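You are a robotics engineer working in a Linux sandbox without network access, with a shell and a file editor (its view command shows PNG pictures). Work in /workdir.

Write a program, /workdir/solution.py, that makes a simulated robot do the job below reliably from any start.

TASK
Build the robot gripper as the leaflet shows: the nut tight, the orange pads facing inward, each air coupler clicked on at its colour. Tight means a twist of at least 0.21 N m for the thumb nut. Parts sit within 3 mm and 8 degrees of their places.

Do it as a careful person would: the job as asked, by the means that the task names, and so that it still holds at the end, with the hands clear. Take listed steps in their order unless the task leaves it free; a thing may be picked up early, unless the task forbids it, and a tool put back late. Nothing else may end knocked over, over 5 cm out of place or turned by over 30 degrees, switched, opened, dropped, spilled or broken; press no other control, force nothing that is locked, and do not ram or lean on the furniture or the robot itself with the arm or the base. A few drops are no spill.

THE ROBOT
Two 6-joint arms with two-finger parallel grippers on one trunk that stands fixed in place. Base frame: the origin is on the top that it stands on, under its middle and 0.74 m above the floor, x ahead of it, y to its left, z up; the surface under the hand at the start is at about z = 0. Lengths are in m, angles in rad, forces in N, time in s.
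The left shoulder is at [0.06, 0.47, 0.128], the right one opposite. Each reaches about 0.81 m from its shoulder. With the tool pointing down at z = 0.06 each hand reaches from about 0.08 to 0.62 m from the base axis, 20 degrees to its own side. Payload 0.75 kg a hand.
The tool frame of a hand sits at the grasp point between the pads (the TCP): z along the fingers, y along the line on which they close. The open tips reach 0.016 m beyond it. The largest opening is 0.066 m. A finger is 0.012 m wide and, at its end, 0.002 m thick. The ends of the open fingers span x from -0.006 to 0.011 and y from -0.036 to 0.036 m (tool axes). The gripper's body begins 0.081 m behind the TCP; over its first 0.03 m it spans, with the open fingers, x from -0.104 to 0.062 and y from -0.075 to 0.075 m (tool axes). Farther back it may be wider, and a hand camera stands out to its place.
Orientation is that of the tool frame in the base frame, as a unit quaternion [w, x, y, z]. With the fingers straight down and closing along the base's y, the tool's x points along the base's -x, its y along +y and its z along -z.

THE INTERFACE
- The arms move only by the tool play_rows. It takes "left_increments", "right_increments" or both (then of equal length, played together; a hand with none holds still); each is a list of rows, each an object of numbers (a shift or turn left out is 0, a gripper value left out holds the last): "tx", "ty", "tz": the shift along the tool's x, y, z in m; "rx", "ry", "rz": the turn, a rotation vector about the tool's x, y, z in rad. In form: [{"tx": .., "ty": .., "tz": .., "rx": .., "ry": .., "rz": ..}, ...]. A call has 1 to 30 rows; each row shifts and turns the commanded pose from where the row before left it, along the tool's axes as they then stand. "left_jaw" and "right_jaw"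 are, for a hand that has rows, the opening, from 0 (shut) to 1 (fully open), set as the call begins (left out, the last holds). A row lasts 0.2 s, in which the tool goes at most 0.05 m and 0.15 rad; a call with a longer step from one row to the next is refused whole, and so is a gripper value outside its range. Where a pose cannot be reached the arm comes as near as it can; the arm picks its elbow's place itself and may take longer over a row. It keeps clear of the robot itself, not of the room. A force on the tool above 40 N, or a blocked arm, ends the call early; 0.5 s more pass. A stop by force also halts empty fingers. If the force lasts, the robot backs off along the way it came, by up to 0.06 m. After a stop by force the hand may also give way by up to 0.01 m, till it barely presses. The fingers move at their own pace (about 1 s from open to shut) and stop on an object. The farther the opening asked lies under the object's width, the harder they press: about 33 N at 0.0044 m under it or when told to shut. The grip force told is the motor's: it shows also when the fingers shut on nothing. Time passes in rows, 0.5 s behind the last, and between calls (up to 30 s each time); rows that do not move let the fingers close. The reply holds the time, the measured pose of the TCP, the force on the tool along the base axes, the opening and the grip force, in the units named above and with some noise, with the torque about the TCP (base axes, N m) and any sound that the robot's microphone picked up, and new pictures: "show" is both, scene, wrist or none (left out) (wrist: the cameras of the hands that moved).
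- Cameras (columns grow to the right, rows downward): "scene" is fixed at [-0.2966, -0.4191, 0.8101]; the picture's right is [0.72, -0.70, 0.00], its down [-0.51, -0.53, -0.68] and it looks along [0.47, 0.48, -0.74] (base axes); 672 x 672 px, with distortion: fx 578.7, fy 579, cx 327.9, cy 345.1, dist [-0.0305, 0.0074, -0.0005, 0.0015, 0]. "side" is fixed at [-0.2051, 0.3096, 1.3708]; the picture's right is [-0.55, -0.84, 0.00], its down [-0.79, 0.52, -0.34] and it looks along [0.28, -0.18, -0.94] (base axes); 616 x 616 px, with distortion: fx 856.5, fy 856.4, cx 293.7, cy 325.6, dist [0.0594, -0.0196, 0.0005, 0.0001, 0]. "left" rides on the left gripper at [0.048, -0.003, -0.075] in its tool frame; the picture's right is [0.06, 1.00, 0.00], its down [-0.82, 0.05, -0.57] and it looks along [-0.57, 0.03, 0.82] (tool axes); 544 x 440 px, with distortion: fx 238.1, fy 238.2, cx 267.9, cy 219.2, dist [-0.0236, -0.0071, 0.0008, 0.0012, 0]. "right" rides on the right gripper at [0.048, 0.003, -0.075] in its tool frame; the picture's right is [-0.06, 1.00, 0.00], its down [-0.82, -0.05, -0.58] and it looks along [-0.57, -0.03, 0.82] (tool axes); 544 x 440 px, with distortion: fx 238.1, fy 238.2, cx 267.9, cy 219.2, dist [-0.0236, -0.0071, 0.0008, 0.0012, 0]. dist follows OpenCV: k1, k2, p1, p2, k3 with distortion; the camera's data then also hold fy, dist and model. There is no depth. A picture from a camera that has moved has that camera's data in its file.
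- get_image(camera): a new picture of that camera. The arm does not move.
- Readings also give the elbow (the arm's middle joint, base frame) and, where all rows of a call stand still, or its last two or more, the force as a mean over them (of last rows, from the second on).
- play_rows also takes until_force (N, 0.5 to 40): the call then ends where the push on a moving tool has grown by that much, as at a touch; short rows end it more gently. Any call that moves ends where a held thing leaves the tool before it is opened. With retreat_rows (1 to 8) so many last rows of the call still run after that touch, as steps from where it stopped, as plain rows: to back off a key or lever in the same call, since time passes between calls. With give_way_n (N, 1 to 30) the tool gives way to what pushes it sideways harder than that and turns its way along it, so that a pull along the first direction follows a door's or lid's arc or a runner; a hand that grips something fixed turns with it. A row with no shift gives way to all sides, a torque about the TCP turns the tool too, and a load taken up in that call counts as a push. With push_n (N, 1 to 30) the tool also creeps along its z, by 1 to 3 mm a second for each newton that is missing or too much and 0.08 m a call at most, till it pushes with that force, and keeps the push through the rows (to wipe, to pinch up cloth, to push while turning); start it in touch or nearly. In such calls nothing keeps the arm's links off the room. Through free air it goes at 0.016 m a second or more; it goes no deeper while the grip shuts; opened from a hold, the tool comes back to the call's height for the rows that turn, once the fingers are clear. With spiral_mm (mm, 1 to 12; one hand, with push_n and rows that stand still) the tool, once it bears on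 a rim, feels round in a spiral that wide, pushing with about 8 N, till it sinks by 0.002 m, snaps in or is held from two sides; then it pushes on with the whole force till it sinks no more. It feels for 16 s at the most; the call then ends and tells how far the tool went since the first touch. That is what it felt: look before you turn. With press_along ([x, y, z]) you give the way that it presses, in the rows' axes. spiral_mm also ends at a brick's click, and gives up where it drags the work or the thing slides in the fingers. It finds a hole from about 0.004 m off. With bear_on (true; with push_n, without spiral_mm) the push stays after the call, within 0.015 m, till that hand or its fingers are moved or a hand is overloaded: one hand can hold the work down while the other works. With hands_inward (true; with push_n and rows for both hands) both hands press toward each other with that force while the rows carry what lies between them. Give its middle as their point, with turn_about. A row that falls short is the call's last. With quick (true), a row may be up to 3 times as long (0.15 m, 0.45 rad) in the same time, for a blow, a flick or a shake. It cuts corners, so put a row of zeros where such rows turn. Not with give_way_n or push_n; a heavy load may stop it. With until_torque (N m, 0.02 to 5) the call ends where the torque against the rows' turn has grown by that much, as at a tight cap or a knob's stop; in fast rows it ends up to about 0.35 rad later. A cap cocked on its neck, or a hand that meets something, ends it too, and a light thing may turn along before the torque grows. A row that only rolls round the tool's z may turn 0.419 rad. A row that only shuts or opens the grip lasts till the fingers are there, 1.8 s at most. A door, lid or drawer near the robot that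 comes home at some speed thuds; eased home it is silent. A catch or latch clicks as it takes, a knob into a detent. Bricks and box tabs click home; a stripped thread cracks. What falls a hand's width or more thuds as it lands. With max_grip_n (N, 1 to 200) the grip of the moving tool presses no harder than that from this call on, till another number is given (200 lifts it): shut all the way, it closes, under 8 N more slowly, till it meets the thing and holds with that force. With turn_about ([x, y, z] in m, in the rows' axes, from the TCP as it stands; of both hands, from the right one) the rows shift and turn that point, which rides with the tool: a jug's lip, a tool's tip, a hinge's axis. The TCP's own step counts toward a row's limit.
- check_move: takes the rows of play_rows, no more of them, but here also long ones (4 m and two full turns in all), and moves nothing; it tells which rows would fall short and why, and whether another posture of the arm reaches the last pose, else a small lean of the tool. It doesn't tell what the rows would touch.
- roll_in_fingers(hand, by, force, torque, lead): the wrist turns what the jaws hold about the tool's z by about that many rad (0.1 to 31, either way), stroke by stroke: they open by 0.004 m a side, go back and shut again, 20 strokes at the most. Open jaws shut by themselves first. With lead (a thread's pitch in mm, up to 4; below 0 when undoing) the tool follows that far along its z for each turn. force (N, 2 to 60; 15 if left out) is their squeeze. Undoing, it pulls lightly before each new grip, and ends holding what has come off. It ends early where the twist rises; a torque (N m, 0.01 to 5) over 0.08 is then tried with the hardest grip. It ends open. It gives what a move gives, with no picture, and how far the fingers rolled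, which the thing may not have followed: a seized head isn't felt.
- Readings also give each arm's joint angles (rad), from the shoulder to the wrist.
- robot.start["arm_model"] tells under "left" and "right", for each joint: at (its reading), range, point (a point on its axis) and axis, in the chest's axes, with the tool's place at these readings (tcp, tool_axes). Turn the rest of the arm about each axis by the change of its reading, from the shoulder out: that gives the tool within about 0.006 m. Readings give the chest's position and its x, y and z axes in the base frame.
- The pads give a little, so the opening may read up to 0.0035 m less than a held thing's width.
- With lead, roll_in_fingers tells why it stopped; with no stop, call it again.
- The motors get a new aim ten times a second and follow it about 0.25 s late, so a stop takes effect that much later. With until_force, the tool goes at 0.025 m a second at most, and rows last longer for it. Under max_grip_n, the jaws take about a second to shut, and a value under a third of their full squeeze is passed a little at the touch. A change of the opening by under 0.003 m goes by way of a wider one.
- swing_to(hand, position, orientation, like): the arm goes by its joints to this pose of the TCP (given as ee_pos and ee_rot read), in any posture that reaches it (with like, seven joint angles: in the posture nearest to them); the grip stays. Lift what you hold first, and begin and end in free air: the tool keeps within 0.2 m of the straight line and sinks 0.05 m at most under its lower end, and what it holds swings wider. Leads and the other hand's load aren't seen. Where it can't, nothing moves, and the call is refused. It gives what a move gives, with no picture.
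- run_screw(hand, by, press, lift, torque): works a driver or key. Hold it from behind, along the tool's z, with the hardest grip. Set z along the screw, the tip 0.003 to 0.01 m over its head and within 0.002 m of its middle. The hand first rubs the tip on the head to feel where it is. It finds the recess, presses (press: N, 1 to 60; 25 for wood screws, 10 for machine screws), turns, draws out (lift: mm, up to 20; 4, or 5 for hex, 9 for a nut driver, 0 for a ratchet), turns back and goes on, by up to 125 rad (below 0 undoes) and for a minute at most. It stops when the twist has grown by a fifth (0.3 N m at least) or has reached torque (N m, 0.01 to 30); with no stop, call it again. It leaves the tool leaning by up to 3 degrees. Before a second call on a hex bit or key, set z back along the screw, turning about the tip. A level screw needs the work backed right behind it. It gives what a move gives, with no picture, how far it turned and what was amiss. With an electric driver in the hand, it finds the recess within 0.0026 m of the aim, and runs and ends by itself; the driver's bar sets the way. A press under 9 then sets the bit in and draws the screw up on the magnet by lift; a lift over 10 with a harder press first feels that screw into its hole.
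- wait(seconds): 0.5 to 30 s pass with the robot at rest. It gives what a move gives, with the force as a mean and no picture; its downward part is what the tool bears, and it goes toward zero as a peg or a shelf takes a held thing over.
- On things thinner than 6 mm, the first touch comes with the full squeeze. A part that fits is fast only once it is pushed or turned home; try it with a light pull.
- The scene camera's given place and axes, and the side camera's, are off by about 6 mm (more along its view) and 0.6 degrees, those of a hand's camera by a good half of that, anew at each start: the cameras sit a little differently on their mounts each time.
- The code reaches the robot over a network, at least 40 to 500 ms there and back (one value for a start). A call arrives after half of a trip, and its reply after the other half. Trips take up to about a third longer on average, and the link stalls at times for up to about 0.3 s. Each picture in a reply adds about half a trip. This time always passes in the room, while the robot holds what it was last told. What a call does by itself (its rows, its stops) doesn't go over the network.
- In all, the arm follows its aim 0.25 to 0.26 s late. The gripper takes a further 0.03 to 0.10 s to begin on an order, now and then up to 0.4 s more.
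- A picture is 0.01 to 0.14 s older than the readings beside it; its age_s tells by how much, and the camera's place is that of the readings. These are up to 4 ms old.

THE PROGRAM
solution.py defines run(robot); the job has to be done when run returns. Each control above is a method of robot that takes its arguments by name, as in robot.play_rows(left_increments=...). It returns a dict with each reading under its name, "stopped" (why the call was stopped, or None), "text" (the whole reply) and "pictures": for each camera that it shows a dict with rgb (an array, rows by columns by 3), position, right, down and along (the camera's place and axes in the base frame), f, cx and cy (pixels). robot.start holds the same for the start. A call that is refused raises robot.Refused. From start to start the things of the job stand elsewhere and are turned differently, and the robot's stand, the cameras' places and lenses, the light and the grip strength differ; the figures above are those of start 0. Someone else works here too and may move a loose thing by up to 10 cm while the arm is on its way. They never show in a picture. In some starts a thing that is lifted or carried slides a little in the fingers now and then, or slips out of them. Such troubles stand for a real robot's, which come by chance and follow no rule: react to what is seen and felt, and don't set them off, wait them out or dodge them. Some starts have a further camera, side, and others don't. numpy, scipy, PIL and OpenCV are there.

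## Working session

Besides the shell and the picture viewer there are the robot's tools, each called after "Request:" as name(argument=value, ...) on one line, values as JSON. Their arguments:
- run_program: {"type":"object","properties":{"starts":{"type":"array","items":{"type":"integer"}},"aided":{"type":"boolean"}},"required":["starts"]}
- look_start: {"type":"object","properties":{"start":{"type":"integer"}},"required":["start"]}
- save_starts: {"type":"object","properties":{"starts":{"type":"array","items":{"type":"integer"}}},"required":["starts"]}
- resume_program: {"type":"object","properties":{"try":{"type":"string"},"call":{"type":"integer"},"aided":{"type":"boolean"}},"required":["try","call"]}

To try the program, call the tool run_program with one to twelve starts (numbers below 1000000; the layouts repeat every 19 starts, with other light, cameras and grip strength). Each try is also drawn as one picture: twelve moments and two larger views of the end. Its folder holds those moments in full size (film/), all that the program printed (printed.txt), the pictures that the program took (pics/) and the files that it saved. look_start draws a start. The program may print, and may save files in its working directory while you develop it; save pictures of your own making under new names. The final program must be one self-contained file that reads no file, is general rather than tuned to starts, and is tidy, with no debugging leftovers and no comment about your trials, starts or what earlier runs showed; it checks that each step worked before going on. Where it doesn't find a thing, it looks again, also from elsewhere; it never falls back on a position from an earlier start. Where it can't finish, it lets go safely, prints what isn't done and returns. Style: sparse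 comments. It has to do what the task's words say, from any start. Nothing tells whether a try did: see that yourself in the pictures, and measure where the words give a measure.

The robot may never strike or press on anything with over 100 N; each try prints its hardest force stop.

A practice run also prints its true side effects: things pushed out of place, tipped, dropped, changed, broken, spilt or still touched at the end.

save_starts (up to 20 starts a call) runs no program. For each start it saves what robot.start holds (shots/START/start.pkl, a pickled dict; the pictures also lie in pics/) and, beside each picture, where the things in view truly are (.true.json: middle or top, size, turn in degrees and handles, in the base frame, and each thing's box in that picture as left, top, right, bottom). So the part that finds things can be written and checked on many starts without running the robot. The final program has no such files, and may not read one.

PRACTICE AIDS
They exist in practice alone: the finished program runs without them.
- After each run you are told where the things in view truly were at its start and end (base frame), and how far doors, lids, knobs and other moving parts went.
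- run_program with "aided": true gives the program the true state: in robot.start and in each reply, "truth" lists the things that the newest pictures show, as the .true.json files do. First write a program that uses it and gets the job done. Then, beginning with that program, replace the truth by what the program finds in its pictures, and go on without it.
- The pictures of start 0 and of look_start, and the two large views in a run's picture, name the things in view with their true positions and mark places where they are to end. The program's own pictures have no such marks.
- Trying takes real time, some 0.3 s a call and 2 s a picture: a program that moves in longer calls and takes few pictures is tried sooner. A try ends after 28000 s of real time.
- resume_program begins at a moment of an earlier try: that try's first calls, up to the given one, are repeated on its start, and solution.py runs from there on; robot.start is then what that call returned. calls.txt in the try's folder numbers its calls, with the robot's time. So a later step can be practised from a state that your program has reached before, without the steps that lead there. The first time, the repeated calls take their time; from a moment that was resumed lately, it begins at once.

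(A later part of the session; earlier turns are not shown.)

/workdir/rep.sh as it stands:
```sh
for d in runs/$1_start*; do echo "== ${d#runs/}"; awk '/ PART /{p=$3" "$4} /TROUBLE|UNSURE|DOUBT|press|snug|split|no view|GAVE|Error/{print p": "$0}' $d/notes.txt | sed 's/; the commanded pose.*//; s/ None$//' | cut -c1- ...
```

Request:
run_program(starts=[31,32,33,34,35,36,37,38,39,40,41,42], aided=true)

```text
start 31: the program ran to its end; ended at 856 s after 561 calls; force stops 0; side effects: none; picture: runs/015_start31/film.png
truly, at the start (base frame, m): gripper body middle [0.355, -0.067, 0.038], turned 179.0 degrees; piston middle [0.362, 0.033, 0.014], turned 10.0 degrees; bronze ring middle [0.577, 0.257, 0.007], turned 3.0 degrees; jaw slide middle [0.201, -0.005, 0.013], turned 95.0 degrees; gripper finger middle [0.185, -0.169, 0.026], turned 135.0 degrees; jaw slide middle [0.264, 0.252, 0.013], turned -114.0 degrees; gripper finger middle [0.216, -0.353, 0.026], turned 110.0 degrees; jaw slide middle [0.195, 0.173, 0.013], turned 137.0 degrees; gripper finger middle [0.172, -0.237, 0.026], turned -147.0 degrees; round cover middle [0.409, 0.231, 0.005], turned 54.0 degrees; jaw sensor middle [0.408, -0.352, 0.021], turned 48.0 degrees; thumb nut middle [0.312, 0.148, 0.009], turned 76.0 degrees; blue air coupler middle [0.152, -0.062, 0.014], turned -137.0 degrees; red air coupler middle [0.267, -0.197, 0.014], turned -146.0 degrees; gripper leaflet middle [0.597, -0.163, 0.133], turned -95.0 degrees
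truly, at the end (base frame, m): gripper body middle [0.356, -0.065, 0.038], turned 178.0 degrees; piston middle [0.356, -0.065, 0.036], turned 80.0 degrees; bronze ring middle [0.356, -0.065, 0.043], turned -132.0 degrees; jaw slide middle [0.325, -0.046, 0.051], turned 148.0 degrees; gripper finger middle [0.321, -0.043, 0.076], turned 148.0 degrees; jaw slide middle [0.355, -0.101, 0.051], turned -92.0 degrees; gripper finger middle [0.393, -0.045, 0.076], turned 28.0 degrees; jaw slide middle [0.388, -0.048, 0.051], turned 28.0 degrees; gripper finger middle [0.355, -0.106, 0.076], turned -91.0 degrees; round cover middle [0.356, -0.065, 0.055], turned -57.0 degrees; jaw sensor middle [0.358, -0.018, 0.051], turned 137.0 degrees; thumb nut middle [0.356, -0.065, 0.068], turned 24.0 degrees; blue air coupler middle [0.396, -0.09, 0.064], turned -168.0 degrees; red air coupler middle [0.315, -0.087, 0.064], turned 61.0 degrees; parts bin middle [0.635, -0.52, 0.063], turned -90.0 degrees
real s 1904

start 32: the program ran to its end; ended at 949 s after 609 calls; force stops 0; side effects: none; picture: runs/015_start32/film.png
truly, at the start (base frame, m): gripper body middle [0.181, -0.066, 0.038], turned 100.0 degrees; piston middle [0.38, 0.213, 0.014], turned -13.0 degrees; bronze ring middle [0.19, 0.178, 0.007], turned 174.0 degrees; jaw slide middle [0.425, -0.069, 0.013], turned 14.0 degrees; gripper finger middle [0.273, -0.223, 0.026], turned 149.0 degrees; jaw slide middle [0.461, 0.413, 0.013], turned -104.0 degrees; gripper finger middle [0.321, -0.157, 0.026], turned 147.0 degrees; jaw slide middle [0.351, 0.027, 0.013], turned -71.0 degrees; gripper finger middle [0.166, 0.093, 0.026], turned 46.0 degrees; round cover middle [0.347, -0.054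, 0.005], turned 84.0 degrees; jaw sensor middle [0.426, -0.284, 0.021], turned 38.0 degrees; thumb nut middle [0.248, 0.354, 0.009], turned -106.0 degrees; blue air coupler middle [0.375, -0.232, 0.014], turned -85.0 degrees; red air coupler middle [0.181, -0.262, 0.014], turned -8.0 degrees; gripper leaflet middle [0.606, -0.083, 0.133], turned -83.0 degrees; parts bin middle [0.635, -0.47, 0.063], turned -90.0 degrees
truly, at the end (base frame, m): gripper body middle [0.181, -0.068, 0.038], turned 97.0 degrees; piston middle [0.181, -0.068, 0.036], turned 106.0 degrees; bronze ring middle [0.182, -0.068, 0.043], turned -139.0 degrees; jaw slide middle [0.203, -0.097, 0.051], turned -53.0 degrees; gripper finger middle [0.197, -0.03, 0.076], turned 67.0 degrees; jaw slide middle [0.195, -0.034, 0.051], turned 67.0 degrees; gripper finger middle [0.14, -0.073, 0.076], turned -173.0 degrees; jaw slide middle [0.145, -0.072, 0.051], turned -173.0 degrees; gripper finger middle [0.206, -0.101, 0.076], turned -53.0 degrees; round cover middle [0.181, -0.068, 0.055], turned -110.0 degrees; jaw sensor middle [0.228, -0.063, 0.051], turned 45.0 degrees; thumb nut middle [0.181, -0.068, 0.068], turned -20.0 degrees; blue air coupler middle [0.163, -0.111, 0.064], turned 101.0 degrees; red air coupler middle [0.153, -0.03, 0.064], turned 118.0 degrees; parts bin middle [0.635, -0.47, 0.063], turned -90.0 degrees
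real s 2170

start 33: the program ran to its end; ended at 1157 s after 679 calls; force stops 0; side effects: none; picture: runs/015_start33/film.png
truly, at the start (base frame, m): gripper body middle [0.368, -0.091, 0.038], turned 144.0 degrees; piston middle [0.354, 0.035, 0.014], turned 161.0 degrees; bronze ring middle [0.239, 0.01, 0.007], turned -143.0 degrees; jaw slide middle [0.106, 0.198, 0.013], turned 58.0 degrees; gripper finger middle [0.389, -0.293, 0.026], turned 23.0 degrees; jaw slide middle [0.575, 0.183, 0.013], turned 143.0 degrees; gripper finger middle [0.321, -0.211, 0.026], turned 159.0 degrees; jaw slide middle [0.512, 0.205, 0.013], turned -17.0 degrees; gripper finger middle [0.23, -0.172, 0.026], turned -169.0 degrees; round cover middle [0.297, 0.108, 0.005], turned -180.0 degrees; jaw sensor middle [0.369, -0.226, 0.021], turned -71.0 degrees; thumb nut middle [0.309, 0.344, 0.009], turned -58.0 degrees; blue air coupler middle [0.334, -0.334, 0.014], turned 44.0 degrees; red air coupler middle [0.219, -0.426, 0.014], turned -12.0 degrees; gripper leaflet middle [0.6, -0.089, 0.133], turned -93.0 degrees
truly, at the end (base frame, m): gripper body middle [0.408, -0.038, 0.038], turned 143.0 degrees; bronze ring middle [0.407, -0.037, 0.043], turned -52.0 degrees; jaw slide middle [0.394, -0.004, 0.051], turned 113.0 degrees; gripper finger middle [0.448, -0.043, 0.076], turned -7.0 degrees; jaw slide middle [0.443, -0.042, 0.051], turned -7.0 degrees; gripper finger middle [0.391, 0.001, 0.076], turned 113.0 degrees; jaw slide middle [0.387, -0.066, 0.051], turned -127.0 degrees; gripper finger middle [0.384, -0.07, 0.076], turned -127.0 degrees; round cover middle [0.408, -0.038, 0.055], turned 132.0 degrees; jaw sensor middle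 [0.436, 0.0, 0.051], turned 16.0 degrees; thumb nut middle [0.408, -0.038, 0.068], turned 77.0 degrees; blue air coupler middle [0.426, -0.081, 0.064], turned -60.0 degrees; red air coupler middle [0.361, -0.032, 0.064], turned 148.0 degrees
real s 2524

start 34: the program ran to its end; ended at 1329 s after 820 calls; force stops 0; side effects: none; picture: runs/015_start34/film.png
truly, at the start (base frame, m): gripper body middle [0.239, -0.101, 0.038], turned -91.0 degrees; piston middle [0.301, 0.172, 0.014], turned -114.0 degrees; bronze ring middle [0.433, 0.226, 0.007], turned 155.0 degrees; jaw slide middle [0.251, 0.061, 0.013], turned -171.0 degrees; gripper finger middle [0.209, -0.252, 0.026], turned 72.0 degrees; jaw slide middle [0.391, 0.309, 0.013], turned 163.0 degrees; gripper finger middle [0.256, -0.234, 0.026], turned -176.0 degrees; jaw slide middle [0.23, 0.163, 0.013], turned 157.0 degrees; gripper finger middle [0.34, -0.087, 0.026], turned -114.0 degrees; round cover middle [0.255, 0.334, 0.005], turned -86.0 degrees; jaw sensor middle [0.339, 0.063, 0.021], turned 87.0 degrees; thumb nut middle [0.355, 0.236, 0.009], turned 7.0 degrees; blue air coupler middle [0.376, -0.382, 0.014], turned -105.0 degrees; red air coupler middle [0.284, -0.39, 0.014], turned 149.0 degrees; gripper leaflet middle [0.567, -0.111, 0.133], turned -98.0 degrees
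truly, at the end (base frame, m): gripper body middle [0.239, -0.101, 0.038], turned -91.0 degrees; bronze ring middle [0.239, -0.101, 0.043], turned 173.0 degrees; jaw slide middle [0.276, -0.102, 0.051], turned -1.0 degrees; gripper finger middle [0.219, -0.065, 0.076], turned 119.0 degrees; jaw slide middle [0.22, -0.133, 0.051], turned -121.0 degrees; gripper finger middle [0.217, -0.137, 0.076], turned -121.0 degrees; jaw slide middle [0.221, -0.069, 0.051], turned 119.0 degrees; gripper finger middle [0.281, -0.102, 0.076], turned -2.0 degrees; round cover middle [0.239, -0.1, 0.055], turned 72.0 degrees; jaw sensor middle [0.192, -0.1, 0.051], turned 66.0 degrees; thumb nut middle [0.239, -0.101, 0.068], turned -174.0 degrees; blue air coupler middle [0.263, -0.061, 0.064], turned 4.0 degrees; red air coupler middle [0.262, -0.142, 0.064], turned 90.0 degrees; parts bin middle [0.585, -0.52, 0.063], turned -90.0 degrees
real s 2921

start 35: the program ran to its end; ended at 936 s after 601 calls; force stops 0; side effects: none; picture: runs/015_start35/film.png
truly, at the start (base frame, m): gripper body middle [0.205, -0.025, 0.038], turned 33.0 degrees; piston middle [0.42, -0.055, 0.014], turned 165.0 degrees; bronze ring middle [0.338, 0.0, 0.007], turned 176.0 degrees; jaw slide middle [0.269, 0.348, 0.013], turned 2.0 degrees; gripper finger middle [0.132, -0.256, 0.026], turned 68.0 degrees; jaw slide middle [0.292, 0.096, 0.013], turned -36.0 degrees; gripper finger middle [0.364, -0.147, 0.026], turned 118.0 degrees; jaw slide middle [0.424, 0.229, 0.013], turned -24.0 degrees; gripper finger middle [0.353, 0.115, 0.026], turned -156.0 degrees; round cover middle [0.124, 0.197, 0.005], turned -97.0 degrees; jaw sensor middle [0.53, -0.276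, 0.021], turned 145.0 degrees; thumb nut middle [0.374, 0.349, 0.009], turned -171.0 degrees; blue air coupler middle [0.362, -0.278, 0.014], turned -97.0 degrees; red air coupler middle [0.287, -0.313, 0.014], turned -102.0 degrees; gripper leaflet middle [0.601, 0.003, 0.133], turned -79.0 degrees
truly, at the end (base frame, m): gripper body middle [0.205, -0.026, 0.038], turned 33.0 degrees; piston middle [0.205, -0.026, 0.036], turned -90.0 degrees; bronze ring middle [0.206, -0.026, 0.043], turned 78.0 degrees; jaw slide middle [0.242, -0.024, 0.051], turned 3.0 degrees; gripper finger middle [0.247, -0.023, 0.076], turned 3.0 degrees; jaw slide middle [0.185, 0.004, 0.051], turned 123.0 degrees; gripper finger middle [0.183, 0.009, 0.076], turned 124.0 degrees; jaw slide middle [0.189, -0.058, 0.051], turned -116.0 degrees; gripper finger middle [0.187, -0.063, 0.076], turned -117.0 degrees; round cover middle [0.205, -0.026, 0.055], turned -74.0 degrees; jaw sensor middle [0.231, -0.065, 0.051], turned 89.0 degrees; thumb nut middle [0.205, -0.026, 0.068], turned -162.0 degrees; blue air coupler middle [0.158, -0.029, 0.064], turned 85.0 degrees; red air coupler middle [0.226, 0.016, 0.064], turned -40.0 degrees; parts bin middle [0.635, -0.47, 0.063], turned -90.0 degrees
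real s 2112

start 36: the program ran to its end; ended at 793 s after 456 calls; force stops 0; side effects: none; picture: runs/015_start36/film.png
truly, at the start (base frame, m): gripper body middle [0.222, -0.034, 0.038], turned -125.0 degrees; piston middle [0.259, -0.248, 0.014], turned 93.0 degrees; bronze ring middle [0.353, -0.128, 0.007], turned 52.0 degrees; jaw slide middle [0.222, 0.1, 0.013], turned 103.0 degrees; gripper finger middle [0.466, -0.376, 0.026], turned -173.0 degrees; jaw slide middle [0.416, 0.046, 0.013], turned -8.0 degrees; gripper finger middle [0.282, -0.152, 0.026], turned 82.0 degrees; jaw slide middle [0.438, 0.357, 0.013], turned 108.0 degrees; gripper finger middle [0.413, -0.09, 0.026], turned 5.0 degrees; round cover middle [0.323, 0.253, 0.005], turned 30.0 degrees; jaw sensor middle [0.398, -0.198, 0.021], turned -54.0 degrees; thumb nut middle [0.421, 0.14, 0.009], turned 22.0 degrees; blue air coupler middle [0.308, -0.275, 0.014], turned -151.0 degrees; red air coupler middle [0.405, -0.353, 0.014], turned -9.0 degrees; gripper leaflet middle [0.606, -0.079, 0.133], turned -84.0 degrees
truly, at the end (base frame, m): gripper body middle [0.223, -0.035, 0.038], turned -125.0 degrees; piston middle [0.223, -0.035, 0.036], turned -24.0 degrees; bronze ring middle [0.223, -0.036, 0.043], turned 15.0 degrees; jaw slide middle [0.253, -0.056, 0.051], turned -35.0 degrees; gripper finger middle [0.226, 0.006, 0.076], turned 85.0 degrees; jaw slide middle [0.19, -0.05, 0.051], turned -155.0 degrees; gripper finger middle [0.256, -0.058, 0.076], turned -35.0 degrees; jaw slide middle [0.226, 0.001, 0.051], turned 85.0 degrees; gripper finger middle [0.186, -0.052, 0.076], turned -155.0 degrees; round cover middle [0.222, -0.035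, 0.055], turned 74.0 degrees; jaw sensor middle [0.184, -0.008, 0.051], turned 91.0 degrees; thumb nut middle [0.223, -0.035, 0.068], turned -31.0 degrees; blue air coupler middle [0.265, -0.015, 0.064], turned -129.0 degrees; red air coupler middle [0.219, -0.082, 0.064], turned -145.0 degrees; parts bin middle [0.635, -0.52, 0.063], turned -90.0 degrees
real s 1761

start 37: the program ran to its end; ended at 1404 s after 829 calls; force stops 0; side effects: none; picture: runs/015_start37/film.png
truly, at the start (base frame, m): gripper body middle [0.234, -0.021, 0.038], turned 104.0 degrees; piston middle [0.36, 0.254, 0.014], turned 118.0 degrees; bronze ring middle [0.217, 0.25, 0.007], turned 164.0 degrees; jaw slide middle [0.289, 0.161, 0.013], turned -11.0 degrees; gripper finger middle [0.424, 0.069, 0.026], turned 14.0 degrees; jaw slide middle [0.379, -0.028, 0.013], turned -5.0 degrees; gripper finger middle [0.193, 0.088, 0.026], turned -63.0 degrees; jaw slide middle [0.548, 0.297, 0.013], turned 174.0 degrees; gripper finger middle [0.222, -0.391, 0.026], turned -48.0 degrees; round cover middle [0.203, 0.332, 0.005], turned -43.0 degrees; jaw sensor middle [0.35, -0.266, 0.021], turned 41.0 degrees; thumb nut middle [0.462, 0.304, 0.009], turned 38.0 degrees; blue air coupler middle [0.353, -0.069, 0.014], turned 88.0 degrees; red air coupler middle [0.202, -0.291, 0.014], turned 103.0 degrees; gripper leaflet middle [0.606, 0.054, 0.133], turned -89.0 degrees
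truly, at the end (base frame, m): gripper body middle [0.234, -0.021, 0.038], turned 103.0 degrees; piston middle [0.233, -0.021, 0.036], turned 171.0 degrees; bronze ring middle [0.233, -0.021, 0.043], turned 96.0 degrees; jaw slide middle [0.244, 0.013, 0.051], turned 74.0 degrees; gripper finger middle [0.193, -0.031, 0.076], turned -166.0 degrees; jaw slide middle [0.198, -0.029, 0.051], turned -167.0 degrees; gripper finger middle [0.245, 0.018, 0.076], turned 74.0 degrees; jaw slide middle [0.259, -0.047, 0.051], turned -47.0 degrees; gripper finger middle [0.262, -0.051, 0.076], turned -47.0 degrees; round cover middle [0.233, -0.022, 0.055], turned 56.0 degrees; jaw sensor middle [0.28, -0.01, 0.051], turned 53.0 degrees; thumb nut middle [0.234, -0.021, 0.068], turned -102.0 degrees; blue air coupler middle [0.22, -0.066, 0.064], turned 47.0 degrees; red air coupler middle [0.201, 0.013, 0.064], turned 175.0 degrees; parts bin middle [0.635, -0.47, 0.063], turned -90.0 degrees
real s 2883

start 38: the program ran to its end; ended at 855 s after 549 calls; force stops 0; side effects: none; picture: runs/015_start38/film.png
truly, at the start (base frame, m): gripper body middle [0.146, -0.003, 0.038], turned 127.0 degrees; piston middle [0.471, 0.27, 0.014], turned 48.0 degrees; bronze ring middle [0.292, 0.404, 0.007], turned 103.0 degrees; jaw slide middle [0.297, -0.081, 0.013], turned 131.0 degrees; gripper finger middle [0.38, 0.114, 0.026], turned -41.0 degrees; jaw slide middle [0.272, 0.259, 0.013], turned 38.0 degrees; gripper finger middle [0.296, -0.276, 0.026], turned -144.0 degrees; jaw slide middle [0.366, -0.067, 0.013], turned 179.0 degrees; gripper finger middle [0.209, -0.245, 0.026], turned -82.0 degrees; round cover middle [0.059, 0.137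, 0.005], turned 64.0 degrees; jaw sensor middle [0.324, -0.231, 0.021], turned -15.0 degrees; thumb nut middle [0.339, -0.016, 0.009], turned 171.0 degrees; blue air coupler middle [0.286, -0.234, 0.014], turned 113.0 degrees; red air coupler middle [0.388, -0.281, 0.014], turned -67.0 degrees; gripper leaflet middle [0.557, -0.035, 0.133], turned -100.0 degrees; parts bin middle [0.585, -0.52, 0.063], turned -90.0 degrees
truly, at the end (base frame, m): gripper body middle [0.146, -0.001, 0.038], turned 127.0 degrees; piston middle [0.146, -0.001, 0.036], turned 26.0 degrees; jaw slide middle [0.118, -0.022, 0.051], turned -143.0 degrees; gripper finger middle [0.114, -0.026, 0.076], turned -143.0 degrees; jaw slide middle [0.18, -0.015, 0.051], turned -23.0 degrees; gripper finger middle [0.184, -0.017, 0.076], turned -23.0 degrees; jaw slide middle [0.142, 0.035, 0.051], turned 97.0 degrees; gripper finger middle [0.141, 0.04, 0.076], turned 97.0 degrees; round cover middle [0.146, -0.001, 0.055], turned 42.0 degrees; jaw sensor middle [0.184, 0.027, 0.051], turned 23.0 degrees; thumb nut middle [0.146, -0.001, 0.068], turned -6.0 degrees; blue air coupler middle [0.152, -0.048, 0.064], turned -110.0 degrees; red air coupler middle [0.103, 0.017, 0.064], turned -69.0 degrees; parts bin middle [0.585, -0.52, 0.063], turned -90.0 degrees; carton of clamps middle [0.54, 0.68, 0.055], turned -90.0 degrees; carton of springs middle [0.54, 0.75, 0.388], turned -88.0 degrees
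real s 2003

start 39: the program ran to its end; ended at 1597 s after 825 calls; force stops 0; side effects: none; picture: runs/015_start39/film.png
truly, at the start (base frame, m): gripper body middle [0.294, 0.003, 0.038], turned -89.0 degrees; piston middle [0.505, 0.33, 0.014], turned -111.0 degrees; bronze ring middle [0.176, 0.06, 0.007], turned 107.0 degrees; jaw slide middle [0.339, 0.101, 0.013], turned 163.0 degrees; gripper finger middle [0.319, -0.093, 0.026], turned -121.0 degrees; jaw slide middle [0.38, 0.307, 0.013], turned 21.0 degrees; gripper finger middle [0.408, -0.293, 0.026], turned 120.0 degrees; jaw slide middle [0.193, 0.324, 0.013], turned 60.0 degrees; gripper finger middle [0.191, -0.263, 0.026], turned 87.0 degrees; round cover middle [0.292, 0.195, 0.005], turned 148.0 degrees; jaw sensor middle [0.264, -0.171, 0.021], turned -35.0 degrees; thumb nut middle [0.282, 0.379, 0.009], turned -138.0 degrees; blue air coupler middle [0.395, -0.181, 0.014], turned 149.0 degrees; red air coupler middle [0.291, -0.357, 0.014], turned 160.0 degrees; gripper leaflet middle [0.565, 0.039, 0.133], turned -93.0 degrees; parts bin middle [0.635, -0.47, 0.063], turned -90.0 degrees
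truly, at the end (base frame, m): gripper body middle [0.295, 0.003, 0.038], turned -89.0 degrees; piston middle [0.295, 0.003, 0.036], turned -21.0 degrees; bronze ring middle [0.295, 0.003, 0.043], turned -74.0 degrees; jaw slide middle [0.331, 0.004, 0.051], turned 1.0 degrees; gripper finger middle [0.36, -0.065, 0.011], turned -171.0 degrees; jaw slide middle [0.276, 0.033, 0.051], turned 120.0 degrees; gripper finger middle [0.336, 0.004, 0.076], turned 1.0 degrees; jaw slide middle [0.277, -0.029, 0.051], turned -119.0 degrees; gripper finger middle [0.275, -0.034, 0.076], turned -119.0 degrees; round cover middle [0.295, 0.003, 0.055], turned -92.0 degrees; jaw sensor middle [0.264, -0.171, 0.021], turned -35.0 degrees; thumb nut middle [0.295, 0.003, 0.068], turned 105.0 degrees; blue air coupler middle [0.395, -0.181, 0.014], turned 149.0 degrees; red air coupler middle [0.291, -0.357, 0.014], turned 160.0 degrees; parts bin middle [0.635, -0.47, 0.063], turned -90.0 degrees
gave up no hand can get at it
real s 3206

start 40: the program ran to its end; ended at 1105 s after 568 calls; force stops 0; side effects: none; picture: runs/015_start40/film.png
truly, at the start (base frame, m): gripper body middle [0.14, 0.052, 0.038], turned 19.0 degrees; piston middle [0.111, -0.088, 0.014], turned -66.0 degrees; bronze ring middle [0.324, 0.096, 0.007], turned 105.0 degrees; jaw slide middle [0.262, -0.106, 0.013], turned -31.0 degrees; gripper finger middle [0.216, -0.229, 0.026], turned -20.0 degrees; jaw slide middle [0.372, 0.039, 0.013], turned 111.0 degrees; gripper finger middle [0.249, -0.179, 0.026], turned -136.0 degrees; jaw slide middle [0.291, 0.164, 0.013], turned -146.0 degrees; gripper finger middle [0.363, -0.013, 0.026], turned -45.0 degrees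; round cover middle [0.389, 0.408, 0.005], turned 34.0 degrees; jaw sensor middle [0.378, -0.246, 0.021], turned -5.0 degrees; thumb nut middle [0.51, 0.284, 0.009], turned -49.0 degrees; blue air coupler middle [0.203, -0.168, 0.014], turned 73.0 degrees; red air coupler middle [0.308, -0.295, 0.014], turned -103.0 degrees; gripper leaflet middle [0.528, -0.007, 0.133], turned -90.0 degrees
truly, at the end (base frame, m): gripper body middle [0.14, 0.052, 0.038], turned 18.0 degrees; piston middle [0.14, 0.052, 0.036], turned -79.0 degrees; bronze ring middle [0.14, 0.051, 0.043], turned -15.0 degrees; jaw slide middle [0.117, 0.025, 0.051], turned -132.0 degrees; gripper finger middle [0.113, 0.021, 0.076], turned -132.0 degrees; jaw slide middle [0.129, 0.085, 0.051], turned 108.0 degrees; gripper finger middle [0.127, 0.09, 0.076], turned 108.0 degrees; jaw slide middle [0.176, 0.044, 0.051], turned -11.0 degrees; gripper finger middle [0.181, 0.043, 0.076], turned -11.0 degrees; round cover middle [0.14, 0.051, 0.055], turned 123.0 degrees; jaw sensor middle [0.155, 0.007, 0.051], turned -136.0 degrees; thumb nut middle [0.14, 0.052, 0.068], turned -17.0 degrees; blue air coupler middle [0.094, 0.061, 0.064], turned -124.0 degrees; red air coupler middle [0.171, 0.087, 0.064], turned -24.0 degrees; parts bin middle [0.585, -0.52, 0.063], turned -90.0 degrees; carton of clamps middle [0.54, 0.68, 0.055], turned -90.0 degrees
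real s 2255

start 41: the program ran to its end; ended at 877 s after 559 calls; force stops 0; side effects: none; picture: runs/015_start41/film.png
truly, at the start (base frame, m): gripper body middle [0.174, -0.047, 0.038], turned 3.0 degrees; piston middle [0.106, 0.321, 0.014], turned 11.0 degrees; bronze ring middle [0.145, 0.095, 0.007], turned -135.0 degrees; jaw slide middle [0.305, 0.256, 0.013], turned -22.0 degrees; gripper finger middle [0.359, -0.171, 0.026], turned 75.0 degrees; jaw slide middle [0.413, 0.178, 0.013], turned -69.0 degrees; gripper finger middle [0.348, -0.251, 0.026], turned 107.0 degrees; jaw slide middle [0.37, -0.027, 0.013], turned 23.0 degrees; gripper finger middle [0.435, 0.075, 0.026], turned 44.0 degrees; round cover middle [0.273, 0.08, 0.005], turned 141.0 degrees; jaw sensor middle [0.427, -0.193, 0.021], turned -17.0 degrees; thumb nut middle [0.322, -0.091, 0.009], turned -144.0 degrees; blue air coupler middle [0.258, -0.147, 0.014], turned 131.0 degrees; red air coupler middle [0.37, -0.292, 0.014], turned 113.0 degrees; gripper leaflet middle [0.609, 0.027, 0.133], turned -99.0 degrees
truly, at the end (base frame, m): gripper body middle [0.174, -0.048, 0.038], turned 3.0 degrees; piston middle [0.174, -0.047, 0.036], turned 124.0 degrees; bronze ring middle [0.174, -0.048, 0.043], turned 178.0 degrees; jaw slide middle [0.144, -0.067, 0.051], turned -147.0 degrees; gripper finger middle [0.172, -0.006, 0.076], turned 93.0 degrees; jaw slide middle [0.172, -0.011, 0.051], turned 93.0 degrees; gripper finger middle [0.211, -0.066, 0.076], turned -27.0 degrees; jaw slide middle [0.207, -0.064, 0.051], turned -27.0 degrees; gripper finger middle [0.14, -0.07, 0.076], turned -147.0 degrees; round cover middle [0.175,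 -0.048, 0.055], turned 114.0 degrees; jaw sensor middle [0.177, -0.095, 0.051], turned -165.0 degrees; thumb nut middle [0.174, -0.048, 0.068], turned -150.0 degrees; blue air coupler middle [0.133, -0.026, 0.064], turned -4.0 degrees; red air coupler middle [0.214, -0.022, 0.064], turned 145.0 degrees; parts bin middle [0.635, -0.47, 0.063], turned -90.0 degrees
real s 1952

start 42: the program ran to its end; ended at 1085 s after 575 calls; force stops 0; side effects: none; picture: runs/015_start42/film.png
truly, at the start (base frame, m): gripper body middle [0.16, 0.063, 0.038], turned -72.0 degrees; piston middle [0.308, 0.213, 0.014], turned 109.0 degrees; bronze ring middle [0.071, -0.129, 0.007], turned 23.0 degrees; jaw slide middle [0.306, 0.037, 0.013], turned -159.0 degrees; gripper finger middle [0.301, -0.033, 0.026], turned 99.0 degrees; jaw slide middle [0.311, 0.087, 0.013], turned -16.0 degrees; gripper finger middle [0.344, -0.028, 0.026], turned 175.0 degrees; jaw slide middle [0.216, 0.248, 0.013], turned -161.0 degrees; gripper finger middle [0.269, -0.118, 0.026], turned 90.0 degrees; round cover middle [0.275, 0.381, 0.005], turned -57.0 degrees; jaw sensor middle [0.335, -0.116, 0.021], turned 134.0 degrees; thumb nut middle [0.218, 0.189, 0.009], turned -82.0 degrees; blue air coupler middle [0.263, -0.195, 0.014], turned -1.0 degrees; red air coupler middle [0.167, -0.228, 0.014], turned 130.0 degrees; gripper leaflet middle [0.479, -0.048, 0.133], turned -91.0 degrees
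truly, at the end (base frame, m): gripper body middle [0.161, 0.065, 0.038], turned -72.0 degrees; piston middle [0.161, 0.065, 0.036], turned -133.0 degrees; bronze ring middle [0.162, 0.065, 0.043], turned -18.0 degrees; jaw slide middle [0.196, 0.076, 0.051], turned 18.0 degrees; gripper finger middle [0.13, 0.092, 0.076], turned 138.0 degrees; jaw slide middle [0.134, 0.089, 0.051], turned 138.0 degrees; gripper finger middle [0.201, 0.078, 0.076], turned 19.0 degrees; jaw slide middle [0.154, 0.03, 0.051], turned -102.0 degrees; gripper finger middle [0.153, 0.025, 0.076], turned -104.0 degrees; round cover middle [0.162, 0.064, 0.055], turned 61.0 degrees; jaw sensor middle [0.117, 0.05, 0.051], turned -106.0 degrees; thumb nut middle [0.161, 0.065, 0.068], turned 74.0 degrees; blue air coupler middle [0.171, 0.11, 0.064], turned 97.0 degrees; red air coupler middle [0.196, 0.033, 0.064], turned 87.0 degrees; parts bin middle [0.585, -0.47, 0.063], turned -90.0 degrees
real s 2477
```

```bash
cd /workdir; sh rep.sh 015 120
```

```text
== 015_start31
bronze ring: 107 swing split
bronze ring: 108 swing split
bronze ring: 111 swing split
jaw slide: 243 DOUBT 0.61 4.92 False
jaw slide: 250  press [0.12 0.29 0.77]
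thumb nut: 410  snug [ 0.    0.23  0.29  0.23  0.25  0.17 -0.02  0.09  0.16  0.2   0.22  0.26  0.32] 0.05
== 015_start32
piston left: 93 DOUBT 2.54 6.01 False
piston left: 100  press [-0.1  -0.28  1.87]
jaw slide: 151 DOUBT 3.89 -1.56 False
jaw slide: 163  press [ 0.52 -0.26  1.06]
jaw slide: 192 DOUBT 2.41 3.96 False
jaw slide: 196  press [-0.47 -0.52  0.82]
jaw slide: 252 DOUBT -0.96 4.19 False
jaw slide: 257  press [ 0.15 -0.27  0.86]
round cover: 264 TROUBLE it is no longer there
thumb nut: 431  snug [ 0.    0.16  0.16  0.22  0.23  0.27  0.19  0.16 -0.05  0.11  0.25  0.18  0.13  0.15] 0.07
thumb nut: 453  snug [ 0.    0.21  0.22  0.2   0.16  0.14  0.18  0.15  0.07  0.08  0.06 -0.01  0.05  0.17] 0.07
== 015_start33
: 62 TROUBLE preparing the sightings of the body do not agree
jaw slide: 224 swing split
jaw slide: 226 swing split
jaw slide: 287 swing split
thumb nut: 468  snug [0.   0.13 0.18 0.15 0.23 0.26 0.27 0.31] 0.06
jaw sensor: 633 swing split
jaw sensor: 634 swing split
jaw sensor: 637 swing split
== 015_start34
piston left: 95 DOUBT 2.67 -1.05 False
piston left: 99  press [ 0.54 -1.17  2.6 ]
jaw slide: 162 DOUBT 2.05 4.64 False
jaw slide: 165  press [-0.2   0.92  0.61]
jaw slide: 195 TROUBLE it is no longer there
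jaw slide: 241 swing split
jaw slide: 243 swing split
thumb nut: 391  snug [0.   0.24 0.25 0.31] 0.05
gripper finger: 406 TROUBLE it slipped out of the fingers
gripper finger: 454 TROUBLE the arm was stopped stopped (right hand): the held thing left the tool
gripper finger: 524 swing split
blue air: 653 TROUBLE it slipped out of the fingers
jaw sensor: 808 DOUBT 2.39 -0.77 False
jaw sensor: 815  press [-0.55  1.19  1.6 ]
== 015_start35
jaw slide: 157 DOUBT 0.79 3.71 False
jaw slide: 167  press [-0.02 -1.4   0.39]
thumb nut: 374  snug [0.   0.23 0.31 0.29] 0.04
blue air: 504 TROUBLE it is not in sight
== 015_start36
thumb nut: 313  snug [0.   0.2  0.29 0.28] 0.05
== 015_start37
piston left: 73 TROUBLE the arm was stopped stopped (left hand): the held thing left the tool
jaw slide: 284 TROUBLE out of reach
jaw slide: 340 TROUBLE it slipped out of the fingers
jaw slide: 385 TROUBLE the grasp missed
thumb nut: 646  snug [ 0.    0.07 -0.03  0.03  0.12  0.17  0.18  0.17  0.22  0.28  0.22  0.29  0.36] 0.07
== 015_start38
jaw slide: 141 DOUBT 1.68 4.38 False
jaw slide: 148  press [ 0.94 -0.34  0.98]
jaw slide: 198 DOUBT 2.95 -0.89 False
jaw slide: 204  press [0.04 0.51 0.88]
thumb nut: 351  snug [0.   0.2  0.28 0.37] 0.04
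== 015_start39
piston left: 67 TROUBLE it is no longer there
jaw slide: 173 TROUBLE it slipped out of the fingers
jaw slide: 252 TROUBLE the arm was stopped stopped (left hand): the held thing left the tool
thumb nut: 501  snug [0.   0.15 0.24 0.16 0.25 0.26 0.27 0.32] 0.06
gripper finger: 570 TROUBLE it slipped out of the fingers
gripper finger: 607 TROUBLE no hand can get at it
gripper finger: 643 TROUBLE no hand can get at it
gripper finger: 679 TROUBLE no hand can get at it
gripper finger: 823 GAVE UP no hand can get at it
== 015_start40
piston right: 100 DOUBT 3.60 1.22 False
piston right: 104  press [-0.31  0.07  2.45]
jaw slide: 156 DOUBT -1.01 3.47 False
jaw slide: 163  press [ 0.42 -0.58  1.14]
thumb nut: 250 TROUBLE the arm was stopped stopped (left hand): the held thing left the tool
thumb nut: 384  snug [0.   0.25 0.26 0.31] 0.05
== 015_start41
piston left: 99 DOUBT 2.05 -1.18 False
piston left: 112  press [1.44 0.09 2.58]
jaw slide: 161 DOUBT 0.35 3.03 False
jaw slide: 172  press [-0.06  0.63 -0.26]
thumb nut: 371  snug [0.   0.09 0.11 0.11 0.17 0.16 0.17 0.2  0.22 0.24 0.24 0.26 0.32] 0.05
== 015_start42
jaw slide: 224 DOUBT 0.35 3.39 False
jaw slide: 231  press [-0.83 -1.2   0.22]
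thumb nut: 339  snug [0.   0.2  0.26 0.29 0.33] 0.05
blue air: 503 DOUBT 1.49 1.00 False
blue air: 512  press [1.18 0.73 1.31] snap
```

View /workdir/runs/015_start39/film.png

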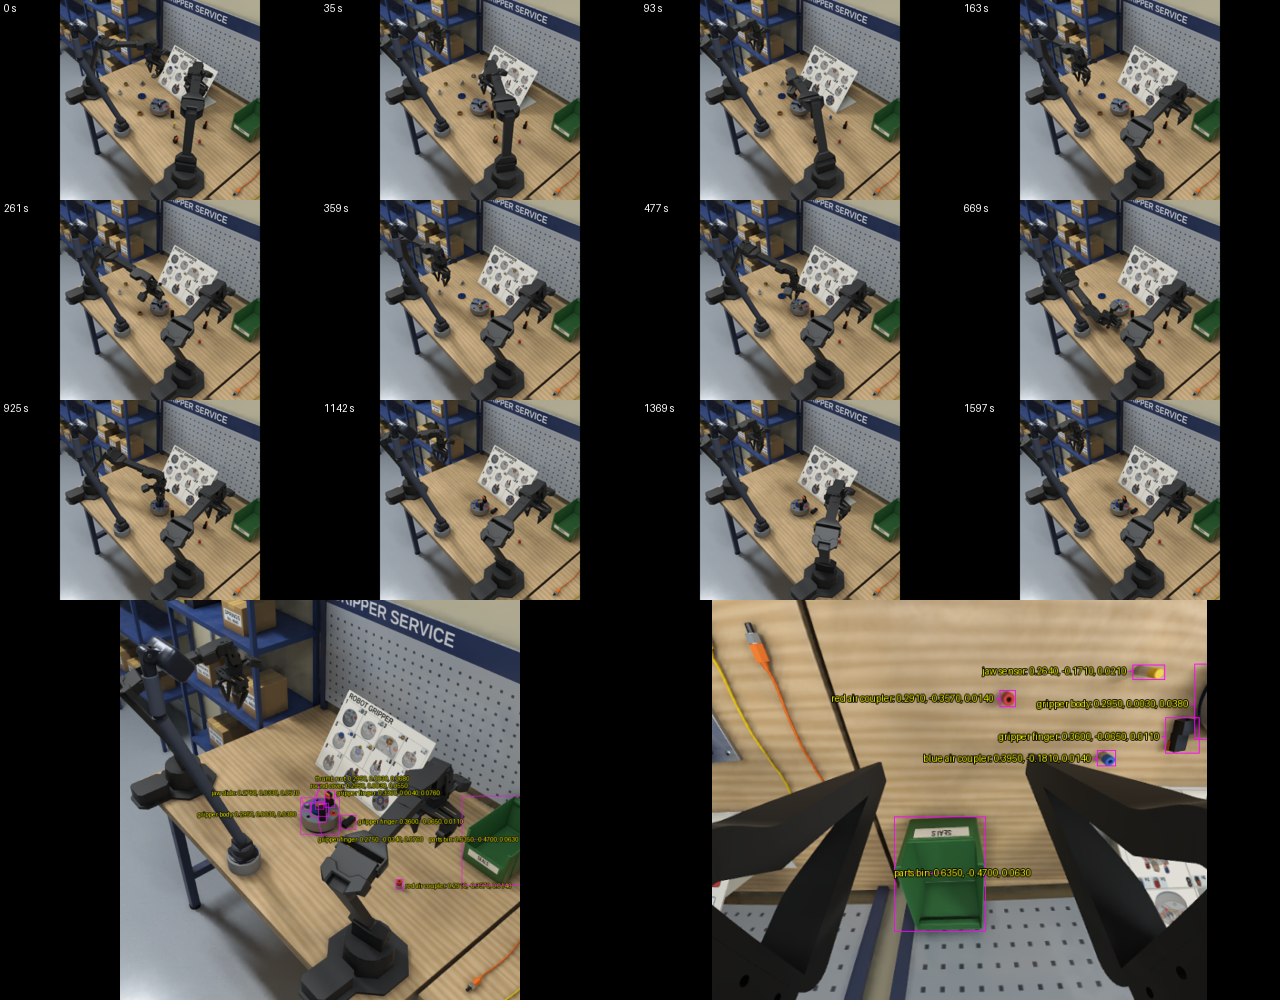

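```bash
cd /workdir && awk '$1>=262 && $1<=470' runs/015_start37/notes.txt | grep -vE "SURVEY|held|body |push|hover|dip" | sed 's/STOCK 16.*\(slide([^)]*t[0-9]*)[0-9.]*\).*/STOCK16 \1/' | cut -c1-170; echo; awk '$1>=396 && $1<=740' runs/015_start34/notes.txt | grep -E "PART|TROUBLE|grip " | cut -c1-120; awk '$1>=465 && $1<=545' runs/015_start35/notes.txt | grep -E "STOCK|TROUBLE|PART" | cut -c1-150; grep -m1 STOCK runs/015_start35/notes.txt | cut -c1-400
```

```text
262   grip 11.20 [ 0.39  0.04 -0.87]
263 route slack -4.94
266   slid? 0.68 [ 0.6  -0.39  2.72  0.09 -4.   -0.37]
273 STOCK 1 9 slide(282,101)2.00
273 PART jaw slide left 2.22 0.00 False 483.70
276 STOCK 1 9 slide(282,101)1.72
277   seen 1.72 [-0.13  0.21 -0.05] 0.59 [ 0.21  0.1  -0.15 -0.    0.    0.  ]
280   grip 11.20 [-0.2   0.93 -0.43]
284   slid? 0.79 [-0.17 -0.12  2.65  0.01 -7.21 -0.39]
284 TROUBLE out of reach None
295 STOCK 1 9 slide(279,98)1.70
330 BODY 0.88 [234.82 -15.44  -1.37  14.23]
330 STOCK 16 9 sensor(350,-266)2.09 red(200,-290)1.84 cover(203,332)1.81 blue(350,-70)1.80 finger(220,-389)1.69 slide(279,98)1.56 finger(423,68)1.55 finger(193,88)1.55 nu
330 PART jaw slide left 3.13 0.00 False 543.60
334 STOCK 1 9 slide(279,99)1.75
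335   seen 1.75 [0.16 1.08 0.15] 0.53 [-0.1  -0.06  0.32 -0.    0.   -0.01]
338   grip 11.20 [ 0.35  0.55 -0.29]
340 TROUBLE it slipped out of the fingers None
377 BODY 0.87 [234.9  -15.55  -2.25  14.19]
377 STOCK16 slide(340,139,t110)1.51
377 PART jaw slide left 17.29 110.00 [[   0.5    -0.87    0.  ] |  [ 250.8  -142.92   17.5 ]] 628.20
381 STOCK 1 9 slide(339,138,t110)1.76
382   seen 1.76 [-0.25 -0.55 -0.14] 0.70 [ 0.28 -0.35 -0.4  -0.03 -0.   -0.01]
385   grip 17.90 [0.39 0.41 0.37]
385 TROUBLE the grasp missed None
422 BODY 0.87 [234.88 -15.23  -1.53  14.1 ]
422 STOCK16 slide(340,139,t110)1.52
422 PART jaw slide left 17.79 -85.99 [[  0.87   0.5    0.  ] |  [347.92  20.8   17.5 ]] 718.30
426 STOCK 1 9 slide(340,139,t110)1.47
427   seen 1.47 [-0.09  0.55 -0.13] 0.48 [0.48 0.3  0.06 0.01 0.   0.  ]
433   grip 11.20 [-0.43 -0.82 -0.37]
444 STOCK 1 9 slide(355,24,t90)1.51
444 PART jaw slide left 4.70 -54.00 [[  0.   0.   1.] |  [280. 100.   0.]] 802.50
447 STOCK 1 9 slide(354,24,t90)1.79
448   seen 1.79 [-0.85 -0.74  0.02] 0.60 [ 0.24  0.29 -0.42 -0.01  0.   -0.  ]
457   grip 11.20 [-1.38 -0.34  0.37]
460   slid? 0.57 [-0.46  0.11  1.33  0.02  1.71  0.25]

396 PART gripper finger right 0.00 0.00 False 656.80
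404   grip 19.50 [-0.45 -0.67  0.9 ]
406 TROUBLE it slipped out of the fingers None
443 PART gripper finger right 0.13 0.00 False 695.70
451   grip 19.50 [-0.15 -0.07  0.36]
454 TROUBLE the arm was stopped stopped (right hand): the held thing left the tool; the commanded pose is now the measur
491 PART gripper finger right 1.13 0.00 False 786.00
501   grip 15.90 [ 0.01  1.9  -0.56]
513 PART gripper finger right 1.95 45.97 [[  0.   0.   1.] |  [305.   0.   0.]] 865.10
521   grip 15.90 [0.51 0.25 0.12]
543 PART gripper finger right 1.00 0.00 False 907.10
551   grip 15.90 [-0.23  0.45 -0.89]
566 PART gripper finger right 2.30 45.96 [[  0.   0.   1.] |  [305.   0.   0.]] 940.90
575   grip 19.40 [ 0.13 -0.54  0.29]
587 PART gripper finger right 1.00 0.00 False 973.30
599   grip 15.90 [ 0.32 -0.6   0.12]
619 PART red air coupler right 1.35 0.00 False 1016.20
627   grip 14.90 [ 1.06 -0.58  0.85]
642 PART blue air coupler right 1.35 0.00 False 1049.00
650   grip 14.40 [-0.97 -0.21  0.03]
653 TROUBLE it slipped out of the fingers None
690 PART blue air coupler right 13.91 78.00 [[   1.      0.      0.  ] |  [ 315.95 -199.95    8.03]] 1089.20
701   grip 14.30 [-0.   -0.68 -0.13]
712 PART blue air coupler right 14.00 -90.00 [[ -0.5    0.87   0.  ] |  [211.98  12.8    8.03]] 1163.70
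721   grip 14.30 [-0.95  0.64 -0.24]
733 PART blue air coupler left 3.44 -53.99 [[  0.   0.   1.] |  [305.   0.   0.]] 1134.90
475 PART blue air coupler right 1.35 0.00 False 718.00
479 STOCK 1 1 blue(360,-274)2.02
504 TROUBLE it is not in sight None
541 STOCK 16 0 
62 STOCK 16 12 cover(117,196)1.91 red(285,-313)1.86 blue(356,-273)1.77 ring(330,5)1.74 slide(261,347)1.67 slide(416,227)1.64 slide(284,97)1.63 finger(346,120)1.59 finger(124,-258)1.57 finger(362,-141)1.55 nut(365,348)1.55 piston(414,-49)1.54
```

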